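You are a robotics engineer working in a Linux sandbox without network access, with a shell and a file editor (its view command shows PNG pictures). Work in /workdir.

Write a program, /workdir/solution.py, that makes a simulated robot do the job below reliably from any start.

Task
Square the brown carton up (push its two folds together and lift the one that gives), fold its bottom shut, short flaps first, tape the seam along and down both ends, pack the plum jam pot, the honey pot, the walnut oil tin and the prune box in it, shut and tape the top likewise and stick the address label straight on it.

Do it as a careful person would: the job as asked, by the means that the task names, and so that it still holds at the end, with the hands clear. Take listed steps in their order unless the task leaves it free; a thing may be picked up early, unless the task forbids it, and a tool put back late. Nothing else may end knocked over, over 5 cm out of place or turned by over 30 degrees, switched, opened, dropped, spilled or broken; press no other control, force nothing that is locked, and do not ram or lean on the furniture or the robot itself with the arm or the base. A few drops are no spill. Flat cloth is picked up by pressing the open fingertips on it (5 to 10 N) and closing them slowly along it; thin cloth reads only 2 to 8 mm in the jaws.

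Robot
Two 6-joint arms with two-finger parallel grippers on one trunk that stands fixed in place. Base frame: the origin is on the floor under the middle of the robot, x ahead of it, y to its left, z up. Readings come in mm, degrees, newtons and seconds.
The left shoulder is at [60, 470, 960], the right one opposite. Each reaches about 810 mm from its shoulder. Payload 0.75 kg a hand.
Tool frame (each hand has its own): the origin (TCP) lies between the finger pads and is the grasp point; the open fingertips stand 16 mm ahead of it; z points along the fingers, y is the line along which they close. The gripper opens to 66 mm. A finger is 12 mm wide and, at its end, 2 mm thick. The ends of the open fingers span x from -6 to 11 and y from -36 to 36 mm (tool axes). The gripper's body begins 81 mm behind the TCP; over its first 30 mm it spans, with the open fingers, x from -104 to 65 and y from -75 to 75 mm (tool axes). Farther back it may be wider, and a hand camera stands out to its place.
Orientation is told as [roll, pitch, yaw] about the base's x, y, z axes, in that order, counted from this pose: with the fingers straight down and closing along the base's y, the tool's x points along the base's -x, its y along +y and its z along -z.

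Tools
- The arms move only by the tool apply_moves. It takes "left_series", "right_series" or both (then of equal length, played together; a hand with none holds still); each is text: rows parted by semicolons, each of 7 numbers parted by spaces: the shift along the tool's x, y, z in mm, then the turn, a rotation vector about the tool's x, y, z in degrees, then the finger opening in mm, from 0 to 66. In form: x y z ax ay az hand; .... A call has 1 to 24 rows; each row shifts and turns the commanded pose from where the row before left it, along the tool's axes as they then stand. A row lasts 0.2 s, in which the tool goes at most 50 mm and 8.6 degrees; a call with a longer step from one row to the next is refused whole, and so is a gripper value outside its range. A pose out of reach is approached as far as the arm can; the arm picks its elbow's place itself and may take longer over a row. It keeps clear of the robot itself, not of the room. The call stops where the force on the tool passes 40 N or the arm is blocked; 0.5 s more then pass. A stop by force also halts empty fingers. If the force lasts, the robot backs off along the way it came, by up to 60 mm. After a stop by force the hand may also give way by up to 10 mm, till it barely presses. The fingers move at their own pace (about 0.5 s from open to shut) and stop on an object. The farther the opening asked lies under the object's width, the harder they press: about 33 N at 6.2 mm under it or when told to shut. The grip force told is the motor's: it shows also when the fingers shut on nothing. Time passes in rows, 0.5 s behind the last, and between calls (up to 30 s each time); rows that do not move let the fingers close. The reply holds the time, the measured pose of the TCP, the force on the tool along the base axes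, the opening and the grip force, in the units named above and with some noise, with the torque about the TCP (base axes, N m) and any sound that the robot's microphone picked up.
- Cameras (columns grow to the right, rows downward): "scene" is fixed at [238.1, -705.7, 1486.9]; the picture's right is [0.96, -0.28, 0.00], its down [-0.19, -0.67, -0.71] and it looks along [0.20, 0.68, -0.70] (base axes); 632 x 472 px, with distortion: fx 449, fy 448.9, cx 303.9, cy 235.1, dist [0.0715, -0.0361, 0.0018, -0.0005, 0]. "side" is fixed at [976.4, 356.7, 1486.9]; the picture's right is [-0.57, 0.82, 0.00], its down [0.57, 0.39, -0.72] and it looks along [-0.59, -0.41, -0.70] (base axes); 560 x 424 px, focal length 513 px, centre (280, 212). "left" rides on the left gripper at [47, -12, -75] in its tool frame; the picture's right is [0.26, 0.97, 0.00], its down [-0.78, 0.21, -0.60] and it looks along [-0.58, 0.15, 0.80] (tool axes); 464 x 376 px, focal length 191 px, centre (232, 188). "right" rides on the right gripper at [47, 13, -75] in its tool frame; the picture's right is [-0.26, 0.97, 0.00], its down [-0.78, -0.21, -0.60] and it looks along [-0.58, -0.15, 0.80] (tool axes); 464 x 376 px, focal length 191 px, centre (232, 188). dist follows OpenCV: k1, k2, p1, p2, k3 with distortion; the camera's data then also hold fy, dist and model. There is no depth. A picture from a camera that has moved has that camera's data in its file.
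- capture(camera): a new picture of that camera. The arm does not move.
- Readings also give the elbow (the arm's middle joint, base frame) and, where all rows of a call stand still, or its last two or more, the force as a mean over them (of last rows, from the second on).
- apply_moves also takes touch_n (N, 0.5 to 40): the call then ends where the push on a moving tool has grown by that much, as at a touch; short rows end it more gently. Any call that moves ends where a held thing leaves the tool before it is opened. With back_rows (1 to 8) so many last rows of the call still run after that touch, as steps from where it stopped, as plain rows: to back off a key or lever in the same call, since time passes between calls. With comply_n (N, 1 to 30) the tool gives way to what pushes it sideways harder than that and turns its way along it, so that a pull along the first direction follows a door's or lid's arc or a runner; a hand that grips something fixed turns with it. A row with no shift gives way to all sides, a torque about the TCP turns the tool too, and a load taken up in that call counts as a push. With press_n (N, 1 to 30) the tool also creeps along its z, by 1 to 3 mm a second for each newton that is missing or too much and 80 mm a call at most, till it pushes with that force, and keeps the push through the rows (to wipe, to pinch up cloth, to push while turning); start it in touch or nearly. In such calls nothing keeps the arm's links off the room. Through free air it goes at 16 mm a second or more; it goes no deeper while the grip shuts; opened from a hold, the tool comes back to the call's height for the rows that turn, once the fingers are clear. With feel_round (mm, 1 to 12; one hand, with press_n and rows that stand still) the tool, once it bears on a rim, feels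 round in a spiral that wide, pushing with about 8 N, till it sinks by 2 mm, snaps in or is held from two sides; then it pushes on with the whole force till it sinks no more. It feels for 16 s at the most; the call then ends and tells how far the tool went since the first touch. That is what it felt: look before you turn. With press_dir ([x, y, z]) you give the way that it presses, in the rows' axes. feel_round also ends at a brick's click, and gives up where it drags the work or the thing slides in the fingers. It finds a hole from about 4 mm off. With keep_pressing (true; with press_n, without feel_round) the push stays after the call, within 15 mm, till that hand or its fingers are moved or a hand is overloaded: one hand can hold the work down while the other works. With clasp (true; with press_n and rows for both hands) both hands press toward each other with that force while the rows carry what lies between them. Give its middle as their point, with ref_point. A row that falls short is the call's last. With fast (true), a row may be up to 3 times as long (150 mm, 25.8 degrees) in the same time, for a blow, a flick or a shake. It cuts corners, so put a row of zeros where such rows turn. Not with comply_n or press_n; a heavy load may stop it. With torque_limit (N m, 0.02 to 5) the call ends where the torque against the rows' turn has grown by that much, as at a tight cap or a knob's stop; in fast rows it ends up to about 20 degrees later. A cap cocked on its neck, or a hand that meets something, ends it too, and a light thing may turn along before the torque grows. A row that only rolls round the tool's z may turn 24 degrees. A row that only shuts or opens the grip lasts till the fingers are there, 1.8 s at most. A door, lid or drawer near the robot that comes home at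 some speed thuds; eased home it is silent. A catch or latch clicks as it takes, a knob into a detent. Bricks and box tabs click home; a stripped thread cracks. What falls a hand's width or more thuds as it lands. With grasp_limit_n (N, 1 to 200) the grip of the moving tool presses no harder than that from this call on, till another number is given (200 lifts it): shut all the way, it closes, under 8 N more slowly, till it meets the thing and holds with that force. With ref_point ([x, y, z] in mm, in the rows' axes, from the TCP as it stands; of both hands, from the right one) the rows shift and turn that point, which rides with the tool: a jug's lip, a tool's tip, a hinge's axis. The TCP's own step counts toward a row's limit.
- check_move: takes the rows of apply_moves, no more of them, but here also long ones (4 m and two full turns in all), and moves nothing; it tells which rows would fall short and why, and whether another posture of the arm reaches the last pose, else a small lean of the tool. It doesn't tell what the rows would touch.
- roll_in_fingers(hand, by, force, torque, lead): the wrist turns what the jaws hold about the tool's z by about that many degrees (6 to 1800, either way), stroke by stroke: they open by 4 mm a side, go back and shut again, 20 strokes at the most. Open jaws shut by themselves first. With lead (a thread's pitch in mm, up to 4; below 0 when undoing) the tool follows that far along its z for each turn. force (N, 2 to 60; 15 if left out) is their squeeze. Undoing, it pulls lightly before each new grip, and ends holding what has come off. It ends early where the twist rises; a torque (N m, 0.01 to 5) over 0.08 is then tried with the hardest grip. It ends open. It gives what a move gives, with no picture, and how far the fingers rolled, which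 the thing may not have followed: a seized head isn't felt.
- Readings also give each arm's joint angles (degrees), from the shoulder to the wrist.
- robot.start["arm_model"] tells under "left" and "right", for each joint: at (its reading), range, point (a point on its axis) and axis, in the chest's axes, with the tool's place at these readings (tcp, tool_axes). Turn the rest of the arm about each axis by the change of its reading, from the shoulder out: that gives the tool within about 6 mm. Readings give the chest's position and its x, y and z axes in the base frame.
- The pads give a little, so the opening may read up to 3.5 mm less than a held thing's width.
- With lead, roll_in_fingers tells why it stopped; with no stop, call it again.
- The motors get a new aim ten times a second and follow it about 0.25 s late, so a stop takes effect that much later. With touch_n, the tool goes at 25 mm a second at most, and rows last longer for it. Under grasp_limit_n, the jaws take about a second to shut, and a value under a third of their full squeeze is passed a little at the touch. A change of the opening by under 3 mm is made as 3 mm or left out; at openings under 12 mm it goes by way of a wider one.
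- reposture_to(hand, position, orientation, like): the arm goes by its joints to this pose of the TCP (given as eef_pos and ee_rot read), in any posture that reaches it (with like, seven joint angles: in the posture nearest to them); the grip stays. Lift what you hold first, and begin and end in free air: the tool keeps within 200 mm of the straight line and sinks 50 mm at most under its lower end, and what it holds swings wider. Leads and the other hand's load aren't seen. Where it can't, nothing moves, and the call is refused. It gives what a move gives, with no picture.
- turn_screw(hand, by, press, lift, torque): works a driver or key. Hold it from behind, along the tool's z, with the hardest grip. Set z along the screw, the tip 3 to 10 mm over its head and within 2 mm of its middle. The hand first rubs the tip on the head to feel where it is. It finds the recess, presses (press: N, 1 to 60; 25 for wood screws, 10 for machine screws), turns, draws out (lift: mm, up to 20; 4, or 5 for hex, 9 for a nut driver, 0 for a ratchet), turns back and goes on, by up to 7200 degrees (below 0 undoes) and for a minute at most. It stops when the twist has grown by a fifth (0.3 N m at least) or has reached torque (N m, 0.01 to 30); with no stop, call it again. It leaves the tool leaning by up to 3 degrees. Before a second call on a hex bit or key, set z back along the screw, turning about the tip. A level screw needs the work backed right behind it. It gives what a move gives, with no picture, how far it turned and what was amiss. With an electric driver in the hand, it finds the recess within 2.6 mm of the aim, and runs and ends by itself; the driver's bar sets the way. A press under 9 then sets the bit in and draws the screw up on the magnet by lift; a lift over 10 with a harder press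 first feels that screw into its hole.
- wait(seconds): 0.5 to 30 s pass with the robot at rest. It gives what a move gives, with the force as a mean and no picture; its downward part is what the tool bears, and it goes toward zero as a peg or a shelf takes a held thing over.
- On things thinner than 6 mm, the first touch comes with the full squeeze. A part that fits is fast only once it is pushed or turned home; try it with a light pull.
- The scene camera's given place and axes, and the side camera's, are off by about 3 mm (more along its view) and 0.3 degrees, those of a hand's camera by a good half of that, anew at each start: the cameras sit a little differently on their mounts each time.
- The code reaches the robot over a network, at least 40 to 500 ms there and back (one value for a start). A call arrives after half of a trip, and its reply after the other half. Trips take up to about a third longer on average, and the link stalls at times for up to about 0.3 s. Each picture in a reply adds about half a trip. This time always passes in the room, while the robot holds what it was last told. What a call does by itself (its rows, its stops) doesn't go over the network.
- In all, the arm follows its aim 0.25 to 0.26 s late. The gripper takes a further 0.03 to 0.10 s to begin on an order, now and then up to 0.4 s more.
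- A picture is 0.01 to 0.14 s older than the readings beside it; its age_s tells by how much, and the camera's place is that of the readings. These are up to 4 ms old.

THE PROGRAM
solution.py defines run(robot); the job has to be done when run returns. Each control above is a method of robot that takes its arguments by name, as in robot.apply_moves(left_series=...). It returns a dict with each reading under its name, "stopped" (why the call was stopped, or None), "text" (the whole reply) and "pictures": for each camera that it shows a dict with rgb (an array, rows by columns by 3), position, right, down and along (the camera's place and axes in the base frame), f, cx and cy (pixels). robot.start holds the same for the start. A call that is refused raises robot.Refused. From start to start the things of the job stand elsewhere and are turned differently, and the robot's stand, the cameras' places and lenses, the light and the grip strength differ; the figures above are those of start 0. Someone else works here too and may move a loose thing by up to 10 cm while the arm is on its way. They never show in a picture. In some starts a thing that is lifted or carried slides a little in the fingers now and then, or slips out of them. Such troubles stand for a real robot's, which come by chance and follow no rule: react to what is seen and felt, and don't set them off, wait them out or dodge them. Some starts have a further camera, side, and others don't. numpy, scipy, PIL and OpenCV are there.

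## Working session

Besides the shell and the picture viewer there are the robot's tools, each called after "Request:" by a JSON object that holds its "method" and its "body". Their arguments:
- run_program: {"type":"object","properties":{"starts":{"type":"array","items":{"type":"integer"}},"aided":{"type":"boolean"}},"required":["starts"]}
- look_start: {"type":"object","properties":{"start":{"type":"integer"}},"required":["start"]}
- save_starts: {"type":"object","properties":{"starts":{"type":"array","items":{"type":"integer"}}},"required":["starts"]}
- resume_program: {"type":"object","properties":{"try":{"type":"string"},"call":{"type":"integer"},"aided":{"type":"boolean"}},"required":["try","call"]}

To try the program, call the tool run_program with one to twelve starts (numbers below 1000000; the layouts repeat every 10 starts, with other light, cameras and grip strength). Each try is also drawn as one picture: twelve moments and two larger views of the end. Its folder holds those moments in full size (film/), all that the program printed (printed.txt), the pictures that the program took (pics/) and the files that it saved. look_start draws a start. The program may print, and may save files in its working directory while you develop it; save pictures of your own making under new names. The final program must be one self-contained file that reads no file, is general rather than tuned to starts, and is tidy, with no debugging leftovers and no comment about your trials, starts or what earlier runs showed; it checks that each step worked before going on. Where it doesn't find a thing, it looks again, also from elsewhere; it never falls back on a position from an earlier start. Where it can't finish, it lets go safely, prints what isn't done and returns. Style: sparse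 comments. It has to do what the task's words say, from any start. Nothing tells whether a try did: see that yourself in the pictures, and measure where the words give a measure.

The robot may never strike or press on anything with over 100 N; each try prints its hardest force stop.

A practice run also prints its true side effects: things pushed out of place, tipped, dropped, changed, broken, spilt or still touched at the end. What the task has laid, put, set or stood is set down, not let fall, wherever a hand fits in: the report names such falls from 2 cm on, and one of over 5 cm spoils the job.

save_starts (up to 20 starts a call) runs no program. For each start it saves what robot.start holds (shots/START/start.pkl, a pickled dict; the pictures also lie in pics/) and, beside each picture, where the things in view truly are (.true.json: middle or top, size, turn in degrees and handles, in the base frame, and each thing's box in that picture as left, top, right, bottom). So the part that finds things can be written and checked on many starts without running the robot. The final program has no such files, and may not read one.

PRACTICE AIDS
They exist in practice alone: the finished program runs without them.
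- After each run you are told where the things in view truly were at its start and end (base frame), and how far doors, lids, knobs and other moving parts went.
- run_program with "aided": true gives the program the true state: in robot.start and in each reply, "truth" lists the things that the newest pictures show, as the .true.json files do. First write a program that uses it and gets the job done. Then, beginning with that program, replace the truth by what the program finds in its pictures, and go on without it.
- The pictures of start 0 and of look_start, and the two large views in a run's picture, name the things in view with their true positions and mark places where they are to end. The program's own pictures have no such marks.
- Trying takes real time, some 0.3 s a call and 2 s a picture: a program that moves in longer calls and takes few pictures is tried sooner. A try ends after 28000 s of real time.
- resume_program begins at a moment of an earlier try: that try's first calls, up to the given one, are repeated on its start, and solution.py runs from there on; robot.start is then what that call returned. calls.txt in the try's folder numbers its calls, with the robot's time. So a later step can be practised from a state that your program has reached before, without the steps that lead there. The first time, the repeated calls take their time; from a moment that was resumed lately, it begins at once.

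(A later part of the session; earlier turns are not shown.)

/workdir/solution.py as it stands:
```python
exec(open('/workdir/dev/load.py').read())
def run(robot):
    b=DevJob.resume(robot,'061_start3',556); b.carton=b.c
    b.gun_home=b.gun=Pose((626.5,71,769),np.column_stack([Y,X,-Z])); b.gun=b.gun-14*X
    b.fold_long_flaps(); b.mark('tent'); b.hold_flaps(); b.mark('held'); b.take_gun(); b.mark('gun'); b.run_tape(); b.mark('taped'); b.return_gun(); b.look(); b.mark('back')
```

```bash
cd /workdir; cat src/g_job.py; cat dev/load.py dev/dry.py dev/crops.py
```

```text
GOODS = {'plum jam pot': vec(52, 52, 62), 'honey pot': vec(52, 52, 62),
         'walnut oil tin': vec(70, 40, 60), 'prune box': vec(85, 45, 40)}
STATION = Pose((392, 18, TABLE), rot_z(54))
GUN_WEIGHT = 4.5


def at_tip(point, R):
    return Pose.placing(TIP, point, R)


def slanted(azimuth, elevation):
    return axes(heading(azimuth, elevation), x=-Z)


class Shutting:
    """Folding the flaps of the carton's upper end. Places are given along the seam, toward the left arm, and up."""

    @property
    def top(self):
        return Pose(self.carton.pose.p + HEIGHT / 2 * Z, rot_z(self.carton.pose.yaw))

    @property
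    def end(self):
        return TOP if self.carton.pose.R[2, 2] > 0 else BOTTOM

    @property
    def short_flaps(self):
        return {self.left: 'left', self.right: 'right'}

    @property
    def long_flaps(self):
        return dict(zip(self.arms, LONG[::-self.end]))

    def fold_of(self, side):
        return self.carton.folds[side, self.end]

    def beside(self, side, R, inward, up, along=0.0, finger=0.0):
        """Tool pose with the inner fingertip at this place from the middle of a crease."""
        hinge = self.carton.hinge(side, self.end)
        point = TIP + Y * np.sign(hinge.R[:, 1] @ R[:, 1]) * finger
        return Pose.placing(point, hinge @ vec(along, inward, up), R)

    def folding(self, side, R, angle, radius, along=0.0, grip=OPEN, sense=1, share=1.0):
        """Waypoint at which a fingertip holds a flap at this angle, from outside (sense 1) or from inside."""
        normal = sense * vec(0, cosd(angle), -sind(angle))
        _, inward, up = radius * vec(0, sind(angle), cosd(angle)) - (4 if grip else 7) * normal
        torque = (5.8 if side in SHORT else 9.0) * (12 + 0.33 * abs(angle))
        push = self.carton.hinge(side, self.end).R @ normal * share * torque / radius
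        return self.beside(side, R, inward, up, along, grip / 2), grip, push

    def over_flap(self, side, tilt, lean=0.0, roll=1):
        return self.carton.hinge(side, self.end).R @ rot_y(lean) @ rot_x(tilt) @ axes(-Z, x=roll * X)

    def spread(self, sides, turns, angle=-75):
        """Bends two opposite flaps outward, both at once so that the carton stays where it is."""
        near = lambda arm, inward, up: self.beside(sides[arm], turns[arm], inward, up, finger=OPEN / 2)
        bent = lambda arm, k, share=1.0: self.folding(sides[arm], turns[arm], k, 55, sense=-1, share=share)
        for arm in self.arms:
            self.approach(arm, OPEN, [near(arm, 33, 110), near(arm, 30, 55), bent(arm, angle)[0]])
        self.follow({arm: near(arm, 30, 62) for arm in self.arms}, speed=15)
        self.lead({arm: [near(arm, 25, 55), near(arm, 12, 55)] for arm in self.arms})
        self.lead({arm: [bent(arm, k) for k in np.linspace(0, angle, 7)] for arm in self.arms}, limit=25)
        self.follow({arm: [bent(arm, angle + 25, 0), near(arm, -15, 110)] for arm in self.arms}, speed=12)
        self.look(self.carton.but(folds={(side, self.end): angle / 2 for side in sides.values()}))

    def fold_short_flaps(self, angle=113):
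        sides = self.short_flaps
        turns = {arm: self.over_flap(side, 14) for arm, side in sides.items()}
        near = lambda arm, inward, up: self.beside(sides[arm], turns[arm], inward, up, finger=OPEN / 2)
        bent = lambda arm, k, share=1.0: self.folding(sides[arm], turns[arm], k, 52, share=share)
        out = FLAP * sind(min(0, *map(self.fold_of, SHORT))) - 26
        for arm in self.arms:
            self.approach(arm, OPEN, [near(arm, out, 95), near(arm, out, 50), bent(arm, angle)[0]])
        self.lead({arm: [near(arm, out, 58)] + [near(arm, k, 51) for k in np.arange(out + 8, -15, 19)] for arm in self.arms})
        self.lead({arm: [bent(arm, k) for k in (-3, 15, 35, 60, 85, 100, angle)] for arm in self.arms}, limit=20)
        self.follow({arm: [bent(arm, 90, 0.3), bent(arm, 60, 0), near(arm, 35, 100)] for arm in self.arms}, speed=10)
        self.look(self.carton.but(folds={(side, self.end): 61 for side in SHORT}))

    def fold_long_flaps(self):
        """The left hand lies across both short flaps till the first long flap covers them."""
        left, right, sides, top = self.left, self.right, self.long_flaps, self.top
        turns = {left: top.R @ slanted(-90, -45), right: top.R @ slanted(55, -30)}
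        near = lambda arm, inward, up: self.beside(sides[arm], turns[arm], inward, up, -20)
        bent = lambda arm, k, share=1.0: self.folding(sides[arm], turns[arm], k, 60 - max(0, k - 48) / 6, -20, 0, share=share)
        bar = lambda up, along=-58: top @ at_tip(vec(along, 48, up), axes(heading(180, -38), x=-Y))

        def come_behind(arm):
            start = min(0, self.fold_of(sides[arm]))
            out = FLAP * sind(start) - 12
            self.approach(arm, 0, [near(arm, out - 26, 62), near(arm, out, 50), bent(arm, 0)[0], bent(arm, 88)[0]])
            self.lead({arm: [near(arm, out - 14, 53), near(arm, out, 50)]})
            return [k for k in (-30, -15, 0, 12, 24, 36, 48) if k > start]

        angles = come_behind(right)
        self.approach(left, 0, [bar(95), bar(-9)])
        self.lead({left: [bar(66), bar(46), (bar(26), 0, -2 * Z), (bar(8), 0, -4 * Z), (bar(-5), 0, -7 * Z), bar(-9)]})
        self.lead({right: [bent(right, k) for k in angles]}, limit=25)
        self.move(left, [(bar(22), 0, 0 * Z), bar(95, -40)], speed=12)
        self.lead({right: [bent(right, k) for k in (60, 75, 88)]}, limit=25)
        self.look(self.carton.but(folds={(side, self.end): 89 for side in (*SHORT, sides[right])}))
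        self.lead({left: [bent(left, k) for k in come_behind(left) + [60, 75, 88]]}, limit=25)
        self.follow({arm: [bent(arm, 75, 0.6), bent(arm, 60, 0.2), bent(arm, 45, 0), near(arm, 0, 80)] for arm in self.arms}, speed=8)
        self.look(self.carton.but(folds={(side, self.end): 48 for side in LONG}))

    def hold_flaps(self):
        """Presses both long flaps shut with the right hand's two fingertips, at the far end of the seam."""
        above = lambda up: self.top @ at_tip(vec(70, 0, up), slanted(40, -36))
        self.approach(self.right, OPEN, [above(85), above(5)])
        self.settle({self.right: above(62)}, tries=2)
        self.lead({self.right: [(above(up), OPEN, -push * Z) for up, push in ((45, 2), (32, 6), (20, 9), (7, 12))]})
        self.press({self.right: -15 * Z}, rest=1)
        self.look(self.carton.but(folds={(side, self.end): 90 for side in LONG + SHORT}))


class Taping:
    def take_gun(self):
        left = self.left
        self.find_gun()
        grasp = self.gun @ Pose((182, 33.5, 2), rot_y(-36) @ rot_z(180))
        grasp = grasp.turned(-23 * self.gun.R[:, 0], grasp.p)
        self.approach(left, 50, [grasp.ahead(-60) + 20 * Z, grasp])
        del self.things['gun']
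        self.move(left, [grasp.ahead(-45), grasp.ahead(-15)], speed=12)
        self.settle({left: grasp}, tolerance=2)
        self.set_grip(left, 0)
        self.hold = Pose((183, 33.5, -3), rot_y(-47) @ rot_z(180))
        left.load = self.hold.inv @ GUN
        self.move(left, [(grasp + 20 * Z, 0, GUN_WEIGHT * Z), grasp + 120 * Z, grasp + vec(-40, 30, 230)], speed=12)

    def rolling(self, along, up, slope, forward=0.0, upward=0.0):
        """Waypoint with the roller's axle at this place by the seam and the gun's handle rising at this slope."""
        gun = self.top @ Pose((along, 0, up + 2), rot_x(90) @ rot_z(slope))
        return gun @ self.hold, 0, self.top.R @ vec(forward, 0, GUN_WEIGHT + upward)

    def roll(self, *stations, free=None):
        self.lead({self.left: [self.rolling(*station) for station in stations]}, free=free)

    def run_tape(self):
        left, right = self.left, self.right
        seam = self.top.R[:, 0]
        self.travel(left, [self.rolling(*station)[0] for station in
                           ((-150, -50, 95), (-124, 0, 90), (-110, 22, 85), (0, 12, 80), (110, 12, 60), (124, -40, 25))])
        self.check_hold()
        self.settle({left: self.rolling(-140, -60, 95)[0]}, tolerance=2.5)
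        self.roll((-124, -60, 95), (-116, -60, 95, 2), (-116, -60, 95, 3), (-116, -40, 95, 3, 3), (-116, -20, 95, 2, 3),
                  (-116, -5, 95, 2, 3), (-116, 10, 92, 2, 3), (-113, 20, 90, 2, 3), (-103, 22, 90, 2, 1), (-92, 14, 88, 3, -3))
        self.roll((-80, 11, 88, 3, -6), free=Z)
        self.check_hold()
        self.move(right, [(right.aim + 25 * Z, OPEN, 0 * Z), right.aim.ahead(-50) + vec(50, -60, 20)], speed=15)
        self.roll(*[(along, 11, slope, 2, -5) for along, slope in ((-50, 85), (-25, 85), (0, 85), (30, 80), (60, 72), (85, 66))], free=Z)
        self.check_hold()
        steady = lambda up: self.top @ at_tip(vec(-55, 0, up), slanted(25, -42))
        self.move(right, steady(50))
        self.lead({right: [steady(20), (steady(5), OPEN, -4 * Z)]})
        self.press({right: -13 * Z})
        self.roll((100, 12, 60, 2, -3), (113, 14, 50, 2, -2), free=Z)
        self.roll((126, 11, 40, 2, -1), (129, -2, 32, 0, -2), (124, -18, 30, -1, -2))
        self.roll((122, -38, 30, -2, -2), (122, -56, 30, -3, -2), free=seam)
        self.check_hold()
        self.move(left, [self.rolling(*station) for station in ((150, -56, 35), (185, -35, 45), (190, 60, 50))], speed=10)
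        self.move(right, [(right.aim + 25 * Z, OPEN, 0 * Z), right.aim.ahead(-50) + vec(50, -60, 20)], speed=15)

    def return_gun(self):
        left = self.left
        self.check_hold()
        place = self.gun_home @ self.hold - 15 * X
        place = place.turned(-12 * self.gun_home.R[:, 0], place.p)
        self.travel(left, [place + 120 * Z, place])
        self.lead({left: [place + up * Z for up in (60, 30, 14, 6)]})
        self.move(left, (place + left.lag, 0, 0 * Z), rest=1)
        self.set_grip(left, 45)
        left.load, left.push_at = np.zeros((0, 3)), TIP
        self.move(left, [left.aim.ahead(-30), left.aim.ahead(-60) + 30 * Z], speed=12)
        self.find_gun()
import glob as _g
for _f in sorted(_g.glob('/workdir/src/*.py')): exec(compile(open(_f).read(),_f,'exec'))
import pickle,os,json,time
np.set_printoptions(precision=1,suppress=True,linewidth=200)
def fake_body(n):
    class R: start=pickle.load(open(f'/workdir/shots/{n}/start.pkl','rb'))
    return Body(R)
def set_cal(arms,values):
    for arm,own in zip(arms,values.reshape(2,18)):
        arm.offsets, arm.mount = own[:6], Pose.small(own[12:]); arm.base = Pose(arm.shoulder) @ Pose.small(own[6:12]) @ Pose(-arm.shoulder); arm.pose=arm.pose_at(arm.q)
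def ortho(v,z,x0,x1,y0,y1,s,grid=50):
    xs=np.arange(x1,x0,-1/s); ys=np.arange(y1,y0,-1/s)
    P=np.stack([*np.meshgrid(xs,ys,indexing='ij'),np.full((len(xs),len(ys)),z)],-1); uv=v.project(P).astype(np.float32)
    im=cv2.remap(v.rgb[:,:,::-1].copy(),uv[...,0],uv[...,1],cv2.INTER_CUBIC)
    if grid:
        for x in range(int(np.ceil(x0/grid)*grid),int(x1),grid):
            cv2.line(im,(0,int((x1-x)*s)),(im.shape[1],int((x1-x)*s)),(255,255,0),1); cv2.putText(im,str(x),(2,int((x1-x)*s)-2),0,0.4,(255,255,255))
        for y in range(int(np.ceil(y0/grid)*grid),int(y1),grid):
            cv2.line(im,(int((y1-y)*s),0),(int((y1-y)*s),im.shape[0]),(255,255,0),1); cv2.putText(im,str(y),(int((y1-y)*s)+2,12),0,0.4,(255,255,255))
    return im
def tile(ims,cols,path='/workdir/tmp/a.png',scale=1):
    h=max(i.shape[0] for i in ims); w=max(i.shape[1] for i in ims)
    ims=[cv2.copyMakeBorder(i,0,h-i.shape[0],0,w-i.shape[1],0) for i in ims]; ims+=[np.zeros_like(ims[0])]*(-len(ims)%cols)
    im=np.vstack([np.hstack(ims[i:i+cols]) for i in range(0,len(ims),cols)])
    cv2.imwrite(path,cv2.resize(im,None,fx=scale,fy=scale,interpolation=cv2.INTER_AREA if scale<1 else cv2.INTER_CUBIC))
def load_view(path):
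    d=pickle.load(open(path,'rb')); v=View.__new__(View); v.__dict__.update(d); v.pose=Pose(*d['pose']); v.arm=d['arm']; return v
class DevMixin:
    """call counting, marks, truth, saved views"""
    n=0; truth={}
    def call(s,control,**k):
        r=super().call(control,**k); s.n+=1; s.last=r; s.last_control=control
        if r.get('truth'): s.truth={t['name'].replace('brown carton','c'):t for t in r['truth']}
        if control!='capture':
            pickle.dump((s.n,r['t'],bool(r.get('stopped')),[(a.q,a.aim_q,a.force,np.array(r.get(a.name+'_torque',[0,0,0])),a.width) for a in s.arms]),open('log.pkl','ab'))
            extra=[l for l in r['text'].split('\n') if l.strip() and not l.startswith(('t:','left_','right_','chest')) and 'joints allow' not in l and 'stops so far' not in l]
            if extra or r.get('stopped'): print('  >>',s.n,str(r.get('stopped'))[:70],[e[:110] for e in extra if not e.startswith('stopped')])
        return r
    def mark(s,tag=''):
        if s.last_control=='capture': s.call('wait',seconds=0.5)
        def flat(o):
            if isinstance(o,Pose): return ('#P',o.p,o.R)
            if isinstance(o,Arm): return ('#A',o.name)
            if isinstance(o,dict): return {flat(k):flat(v) for k,v in o.items()}
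            if isinstance(o,list): return [flat(v) for v in o]
            if type(o).__name__ in globals() and hasattr(o,'__dict__') and not isinstance(o,type): return ('#O',type(o).__name__,flat(o.__dict__))
            if isinstance(o,tuple): return ('#T',tuple(flat(v) for v in o))
            return o
        st=flat({k:v for k,v in s.__dict__.items() if k not in('robot','last','arms','left','right')}); arms=[flat(a.__dict__) for a in s.arms]
        pickle.dump((st,arms),open(f'state_{s.n}.pkl','wb')); print('MARK',tag,s.n)
    @classmethod
    def resume(cls,robot,run,n):
        s=cls.__new__(cls); st,arms=pickle.load(open(f'/workdir/runs/{run}/state_{n}.pkl','rb'))
        s.arms=[Arm.__new__(Arm),Arm.__new__(Arm)]; s.left,s.right=s.arms
        def un(o):
            if isinstance(o,tuple):
                if o[0]=='#P': return Pose(o[1],o[2])
                if o[0]=='#A': return s.arms[o[1]=='right']
                if o[0]=='#T': return tuple(un(v) for v in o[1])
                if o[0]=='#O': x=globals()[o[1]].__new__(globals()[o[1]]); x.__dict__.update(un(o[2])); return x
            if isinstance(o,dict): return {un(k):un(v) for k,v in o.items()}
            if isinstance(o,list): return [un(v) for v in o]
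            return o
        for a,d in zip(s.arms,arms): a.__dict__.update(un(d))
        s.__dict__.update(un(st)); s.robot=robot
        for a in s.arms:
            if not hasattr(a,'sent'): a.sent=a.aim_nominal; a.push=np.zeros(3); a.push_at=TIP
            if not hasattr(a,'lag'): a.lag=np.zeros(3)
            if not hasattr(a,'slip'): a.slip=np.zeros(6)
            if not hasattr(a,'load'): a.load=np.zeros((0,3))
        if not hasattr(s,'things'): s.things={'goods':[(Pose((450,310,770)),vec(130,100,32))],'gun':[(Pose((677,211,769)),vec(63,154,29))],'feeder':[(Pose((445,-340,778)),vec(80,60,38))]}
        if robot is not None: s.last=robot.start
        return s
    def pic(s,cam,tag=None):
        name=cam if isinstance(cam,str) else cam.name
        v=View(s.call('capture',camera=name)['pictures'][name],{'left':s.left,'right':s.right}.get(name))
        s.keep(v,tag); return v
    def keep(s,v,tag=None):
        pickle.dump(dict(rgb=v.rgb,lens=v.lens,dist=v.dist,pose=(v.pose.p,v.pose.R),arm=v.arm and v.arm.name,truth=s.truth,tools=[(a.pose.p,a.pose.R,a.width) for a in s.arms]),open(f'v{s.n:04d}{"_"+tag if tag else ""}.pkl','wb'))
    def show(s,tag='',*names):
        o=[''.join(w[0] for w in n.split()[1:])+f"={t['now']:.0f}" for n,t in s.truth.items() if 'now' in t]
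        c=s.truth.get('c'); print(tag,s.n,(c['centre'],c['yaw'],c['tilt']) if c else '',' '.join(o),*[(t['centre'],t['yaw'],t['tilt']) for n,t in s.truth.items() if any(k in n for k in names)])
    def snap(s,tag='',guess=None,cams=('scene',)):
        t={}
        for c in cams: s.pic(c); t.update(s.truth)
        s.truth=t
        if type(s.robot).__name__=='Fake': s.c=guess or s.c; s.things['carton']=s.c.boxes(); return s.c
        s.c=true_carton(t,guess or s.c); s.things['carton']=s.c.boxes(); print(tag,s.n,desc(s.c)); return s.c
    def st(s,a,tag=''): print(' ',tag,a.name[0],a.pose.p,'e',a.pose.p-a.aim.p,'de',to_rotvec(a.pose.R@a.aim.R.T),'f',a.force,'w',a.width,'q',a.q.round().astype(int))
    def goto(s,a,pose,flip=False):
        q=[q for q in a.solutions(pose) if (q[4]<0)==flip]
        if not q: raise Failure(f'no posture {pose.p}')
        s.swing({a:q[0]})
class Dev(DevMixin,Traveller):
    @classmethod
    def fresh(cls,robot,n):
        s=cls(robot); set_cal(s.arms,pickle.load(open(f'/workdir/dev/cal{n}.pkl','rb')))
        dx,dy,dw={3:(2,-6,-0.6),14:(5.5,0.5,0.3)}[n]; g=(Pose((473+dx,-40+dy,0),rot_z(dw))@Pose((-473,40,0))).inv
        for a in s.arms: a.base=g@a.base; a.pose=a.pose_at(a.q)
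        return s
def tip(p,R): return Pose.placing(TIP,np.asarray(p,float),R)
def cam_aim(a,pos,target,down):
    cam=Pose(vec(47,-12,-75),axes(vec(-.58,.15,.8),x=vec(.26,.97,0))) if a.name=='left' else Pose(vec(47,13,-75),axes(vec(-.58,-.15,.8),x=vec(-.26,.97,0)))
    return Pose(pos,axes(np.asarray(target,float)-pos,y=np.asarray(down,float)))@cam.inv
def gunpose(p,az,beta):
    t=heading(az); return Pose(p,np.column_stack([cosd(beta)*t+sind(beta)*Z,-sind(beta)*t+cosd(beta)*Z,np.cross(t,Z)]))
def look_pose(a,pos,target,down=Z,off=18):
    P=cam_aim(a,pos,target,down); right=unit(np.cross(down,np.asarray(target,float)-pos))
    return P.turned(-off*right,np.asarray(pos,float))
def rate(a,poses):
    o=[]
    for q in a.solutions(poses[0]):
        p=a.track(dense(poses),q)
        if p is not None: o.append((round(min(a.margin(x) for x in p)),round(min(abs(x[4]) for x in p)),bool(q[4]<0),p))
    return o
def gap(a,qa,ga,c,qc,gc):
    from scipy.spatial.distance import cdist
    (A,ra),(B,rb)=a.shell(qa,ga),c.shell(qc,gc); return (cdist(A,B)-ra[:,None]-rb).min()
def read_log(run):
    o=[]; f=open(_g.glob(f'/workdir/runs/{run}*/log.pkl')[0],'rb')
    while True:
        try: o.append(pickle.load(f))
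        except EOFError: return o
def jac(a,q):
    P=a.nominal(q); J=[]
    for e in np.eye(6):
        Q=a.nominal(q+0.01*e); J.append(np.r_[(Q.p-P.p)/1000/np.radians(0.01),to_rotvec(Q.R@P.R.T)/0.01])
    return np.array(J).T
def true_carton(truth,guess):
    """fit the model to the listed parts"""
    obs=[]; folds=dict(guess.folds); sh=guess.shear
    for n,t in truth.items():
        w=n.split()
        if w[0]!='c' or len(w)==2: continue
        if len(w)==1: obs.append((lambda c:c.wall('front').p,t['centre']))
        elif w[2]=='wall': obs.append((lambda c,s=w[1]:c.wall(s).p,t['centre'])); sh=t['now'] if w[1]!='back' else 180-t['now']
        else:
            e=TOP if w[2]=='top' else BOTTOM; folds[w[1],e]=t['now']
            obs.append((lambda c,s=w[1],e=e:c.hinge(s,e).p,t['pivot'])); obs.append((lambda c,s=w[1],e=e:c.flap(s,e)@vec(0,0,38),t['centre']))
    mk=lambda x:Carton(guess.pose@Pose.small(x),sh,folds)
    r=least_squares(lambda x:np.concatenate([f(mk(x))-p for f,p in obs]+[1e-3*x]),np.zeros(6))
    if np.abs(r.fun).max()>2.5: print('  truth fit',np.abs(r.fun).max().round(1))
    return mk(r.x)
def desc(c):
    P=c.pose; return f"p{P.p} az{P.yaw:.1f} up{P.R[:,2].round(2).tolist()} sh{c.shear:.0f} "+' '.join(f"{s[0]}{'t' if e>0 else 'b'}={v:.0f}" for (s,e),v in c.folds.items() if abs(v)>2)
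def lying(x,y,yaw=0,shear=2): 
    c=Carton(Pose(R=axes(X,x=Y)),shear); return c.but(Pose((x,y,742),rot_z(yaw))@Pose(-c.wall('front').p)@c.pose)
def upright(x,y,az,shear=90,folds=None,end=BOTTOM,gap=0): return Carton(Pose((x,y,0),rot_z(az)@rot_x(180*(end==BOTTOM))),shear,folds).resting(gap)
GUNPTS=np.vstack([block((-12,170),(0,30),(-29,29),step=25),block((174,294),(23,43),(-20,20),step=25)]+[vec(103,60,0)+50*heading(a)+Z*z for a in range(0,360,30) for z in (-25,25)])
def true_gun(t,guess):
    t=t['red tape gun']
    def f(x):
        G=guess@Pose.small(x); r=[G@vec(140,50.5,0)-t['centre'],(np.degrees(np.arccos(np.clip(-G.R[2,2],-1,1)))-t['tilt'])*np.ones(1),1e-2*x]
        if abs(G.R[2,0])<0.93: r.append(cosd(np.degrees(np.arcsin(G.R[2,0])))*wrap(G.yaw-180-t['yaw'])*np.ones(1))
        else: r.append(np.zeros(1))
        if 'handles' in t: r.append(G@vec(234,33.5,0)-t['handles'][0])
        return np.concatenate(r)
    return guess@Pose.small(least_squares(f,np.zeros(6)).x)

class TruthEyes:
    cams=('scene',)
    @property
    def real(s): return type(s.robot).__name__!='Fake'
    def look(s,guess=None,tag=None):
        import sys
        s.c=s.carton; s.carton=s.snap(tag or sys._getframe(1).f_code.co_name,guess or s.carton,cams=s.cams); return s.carton
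    def find_gun(s):
        if s.real:
            s.pic('left')
            if 'red tape gun' not in s.truth: s.pic('side')
            s.gun=true_gun(s.truth,s.gun); print('   gun',s.gun.p,s.gun.yaw)
        s.things['gun']=[(s.gun@Pose((140,50,0)),vec(154,63,29))]
    def check_hold(s):
        L=s.left
        if s.real:
            s.pic('left'); t=dict(s.truth); s.pic('side'); t.update(s.truth); g=true_gun(t,L.pose@s.hold.inv); h=g.inv@L.pose; c=true_carton(t,s.carton)
            print('   H',s.n,h.p,to_rotvec(h.R@rot_z(180)),'roller',s.top.inv@g.p,'rigid',s.top.inv@(L.pose@s.hold.inv.p),'carton',s.top.inv@c.pose.p,round(c.pose.yaw,1),[round(v) for k,v in c.folds.items() if k[1]==s.end])
            s.hold=Pose(h.p,rot_y(to_rotvec(h.R@rot_z(180))[1])@rot_z(180)); s.carton=c
        L.push_at=s.hold.inv.p
class DevJob(DevMixin,TruthEyes,Shutting,Taping,Traveller): pass
# kinematic dry run of solution.py: python dev/dry.py [start]
import sys,os,runpy
exec(open('/workdir/dev/load.py').read())
class Fake:
    dry=True
    class Refused(Exception): pass
    def __init__(s,n):
        s.start=pickle.load(open(f'/workdir/shots/{n}/start.pkl','rb')); s.truth=json.load(open(f'/workdir/shots/{n}/pics/000_scene.true.json'))['things']
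    def reply(s,**k):
        b=sys._getframe(2).f_locals['self']; r=dict(stopped=None,text='',t=0,truth=s.truth)
        for a in b.arms:
            P=a.nominal(a.aim_q); r.update({a.name+'_eef_pos':P.p,a.name+'_ee_rot':Rotation.from_matrix(P.R@DOWN).as_euler('xyz',degrees=True),a.name+'_joint angles':np.insert(a.aim_q,2,0),a.name+'_contact_force':[0,0,0],a.name+'_grip_width':a.grip})
        from scipy.spatial.distance import cdist
        (A,ra),(B,rb)=[a.shell(a.aim_q,a.grip) for a in b.arms]; d=(cdist(A,B)-ra[:,None]-rb).min()
        low=[(P[:len(PALM),2]-740).min() for P in (A,B)]; mg=[a.margin(a.aim_q) for a in b.arms]
        if d<25 or min(low)<8 or min(mg)<6 or min(abs(a.aim_q[4]) for a in b.arms)<8: print('call',b.n+1,'gap %.0f'%d,'palm',np.round(low),'margin',np.round(mg),'q4',[round(a.aim_q[4]) for a in b.arms],file=sys.stderr)
        return r
    def apply_moves(s,**k):
        for key,v in k.items():
            if key.endswith('series'):
                for row in v.split(';'):
                    x=np.array(row.split(),float); assert norm(x[:3])<=50 and norm(x[3:6])<=8.6,(key,x)
        return s.reply()
    def wait(s,**k): return s.reply()
    def reposture_to(s,**k):
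        b=sys._getframe(1).f_locals['self']; a=[a for a in b.arms if a.name==k['hand']][0]; a.aim_q=np.delete(k['like'],2); return s.reply()
    def capture(s,camera): return dict(pictures={camera:s.start['pictures'].get(camera,s.start['pictures']['scene'])},truth=s.truth)
os.makedirs('/workdir/tmp/dry',exist_ok=True); os.chdir('/workdir/tmp/dry')
import io,contextlib
with contextlib.redirect_stdout(io.StringIO() if '-v' not in sys.argv else sys.stdout) as o:
    runpy.run_path('/workdir/solution.py')['run'](Fake(int(sys.argv[1]) if len(sys.argv)>1 else 3))
print('dry ok')
# python dev/crops.py RUN cam x y z half scale cols [n n n] -> tmp/a.png ; cam in scene|side|left|right
import sys
exec(open('/workdir/dev/load.py').read())
run,cam=sys.argv[1:3]; x,y,z,h,sc,cols=map(float,sys.argv[3:9]); want=[int(a) for a in sys.argv[9:]]; ims=[]; h=int(h)
for p in sorted(_g.glob(f'/workdir/runs/{run}*/v*.pkl')):
    v=load_view(p); n=int(os.path.basename(p)[1:5]); name=v.arm or ('scene' if v.rgb.shape[1]>600 else 'side')
    if name not in cam.split(',') or want and n not in want: continue
    im=v.rgb[:,:,::-1]
    if h:
        c=v.project(vec(x,y,z)).astype(int); im=cv2.copyMakeBorder(im,h,h,h,h,0)[max(0,c[1]):max(0,c[1])+2*h,max(0,c[0]):max(0,c[0])+2*h]
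    im=cv2.resize(im,None,fx=sc,fy=sc,interpolation=cv2.INTER_CUBIC if sc>1 else cv2.INTER_AREA); cv2.putText(im,str(n),(3,14),0,0.5,(255,255,0)); ims.append(im)
tile(ims,int(cols))
```

```bash
cd /workdir; for r in 064 063; do echo "=== $r"; cat runs/${r}_start3/solution.py; done; ls runs/064_start3 runs/064_start3/pics | head -60; cat runs/064_start3/printed.txt
```

```text
=== 064
exec(open('/workdir/dev/load.py').read())
def run(robot):
    b=DevJob.resume(robot,'061_start3',556); b.carton=b.c
    b.gun_home=b.gun=Pose((626.5,71,769),np.column_stack([Y,X,-Z])); b.gun=b.gun-14*X
    b.fold_long_flaps(); b.mark('tent'); b.hold_flaps(); b.mark('held'); b.take_gun(); b.mark('gun'); b.run_tape(); b.mark('taped'); b.return_gun(); b.look(); b.mark('back')
=== 063
exec(open('/workdir/dev/load.py').read())
def run(robot):
    b=Dev.resume(robot,'061_start3',556); L=b.left; R=b.right; c=b.c; real=type(robot).__name__!='Fake'; ALL=('left','right','scene')
    az=c.pose.yaw; U=c.pose.R[:,0]; T=Pose(c.pose.p+47*Z,rot_z(az))
    def l(h,v=48,u=-58): return T@tip(vec(u,v,h),axes(heading(180,-38),x=-Y))
    def rep(t,cams=('scene',)):
        cc=b.snap(t,cams=cams); TT=Pose(cc.pose.p+47*Z,rot_z(cc.pose.yaw)); print('   L',TT.inv@(L.pose@TIP),TT.inv@(L.pose@vec(0,75*np.sign(-L.pose.R[2,1]),-81)),(L.pose.p-L.aim.p)@T.R,'R',TT.inv@(R.pose@TIP),(R.pose.p-R.aim.p)@T.R); return cc
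    RM=axes(heading(az+55,-30),x=-Z); H=c.hinge('front',TOP)
    pt=lambda y,z:tip(H@vec(0,y,z)-20*U,RM)
    def larc(k,r=60,load=1):
        return pt(r*sind(k)-7*cosd(k),r*cosd(k)+7*sind(k)),0,H.R@vec(0,cosd(k),-sind(k))*9.0*(12+0.33*abs(k))*load/r-Z
    R.grip=0; b.travel(R,[pt(-85,60),pt(-60,50)]+[larc(k)[0] for k in (0,90)]); b.lead({R:[pt(-72,52),pt(-58,48)]})
    L.grip=0; b.travel(L,[l(100,40),l(50),l(-6)]); b.lead({L:[l(70),l(50),(l(30),0,-2*Z),(l(12),0,-4*Z)]}); rep('half',('side',))
    b.lead({L:[(l(-2),0,-7*Z),l(-6)]}); rep('bar',ALL); b.mark('bar')
    for k in (-30,-15,0,12,24,36,48):
        b.lead({R:larc(k)},limit=25)
        if k in (0,24,48): cc=rep(k)
        if real and k==24 and cc.folds['front',TOP]<8: return
    b.mark('48'); b.move(L,[(l(25,52),0,0*Z),l(95,60,-40)],speed=12); rep('Lout')
    b.lead({R:[larc(k,54) for k in (60,75,88)]},limit=25); rep('88',ALL); b.mark('88')
runs/064_start3:
calls.txt
film
film.png
log.pkl
pics
printed.txt
solution.py
state_600.pkl
state_611.pkl
state_621.pkl
v0582.pkl
v0599.pkl
v0610.pkl
v0612.pkl
v0626.pkl
v0627.pkl
v0637.pkl
v0638.pkl
v0646.pkl
v0647.pkl

runs/064_start3/pics:
656_scene.json
656_scene.png
673_scene.json
673_scene.png
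684_scene.json
684_scene.png
686_left.json
686_left.png
700_left.json
700_left.png
701_side.json
701_side.png
712_left.json
712_left.png
713_side.json
713_side.png
721_left.json
721_left.png
722_side.json
722_side.png
fold_long_flaps 582 p[399.6  17.  792.3] az58.0 up[-0.0, -0.0, 1.0] sh87 ft=90 fb=90 bt=-36 bb=90 lt=90 lb=90 rt=90 rb=90
fold_long_flaps 599 p[399.6  16.9 792.3] az57.9 up[0.0, 0.0, 1.0] sh87 ft=53 fb=90 bt=43 bb=90 lt=89 lb=90 rt=89 rb=90
MARK tent 600
hold_flaps 610 p[399.2  17.4 792.4] az58.4 up[-0.0, 0.0, 1.0] sh87 ft=90 fb=90 bt=38 bb=90 lt=90 lb=90 rt=90 rb=90
MARK held 611
   gun [618.  67. 769.] 92.27399836191903
MARK gun 621
   H 627 [179.2  33.2   1.1] [ -2.6 -40.1   1.6] roller [-147.9   26.4  -43.9] rigid [-145.2   -0.9  -48.9] carton [ -0.    0.1 -50.6] 58.3 [90, 38, 90, 90]
  >> 628 stopped in row 3 (left hand): the force on the tool passed its limit a []
  >> 630 stopped in row 3 (left hand): the force on the tool passed its limit a []
  >> 632 stopped in row 3 (left hand): the force on the tool passed its limit a []
  >> 634 stopped in row 3 (left hand): the force on the tool passed its limit a []
   H 638 [180.4  33.    1.5] [ -1.3 -41.7   3.6] roller [-83.9  -1.4   9.8] rigid [-74.5   2.   12.3] carton [ 34.3   3.6 -50.5] 56.5 [84, 37, 90, 89]
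   H 647 [181.2  33.7   1.6] [  1.9 -45.2   1.7] roller [ 77.  -12.   12.7] rigid [83.7 -0.2 11.6] carton [171.5  35.8 -50.4] 78.5 [56, 37, 89, 88]
Traceback (most recent call last):
  File "solution.py", line 5, in run
    b.fold_long_flaps(); b.mark('tent'); b.hold_flaps(); b.mark('held'); b.take_gun(); b.mark('gun'); b.run_tape(); b.mark('taped'); b.return_gun(); b.look(); b.mark('back')
                                                                                                      ~~~~~~~~~~^^
  File "/workdir/src/g_job.py", line 153, in run_tape
    self.move(right, steady(50))
    ~~~~~~~~~^^^^^^^^^^^^^^^^^^^
  File "/workdir/src/b_arm.py", line 234, in move
    return self.follow({arm: route}, **options)
           ~~~~~~~~~~~^^^^^^^^^^^^^^^^^^^^^^^^^
  File "/workdir/src/b_arm.py", line 229, in follow
    raise Failure(f'the {arm.name} hand cannot reach {np.round(goal.p)}')
<run_path>.Failure: the right hand cannot reach [470. 147. 905.]
```

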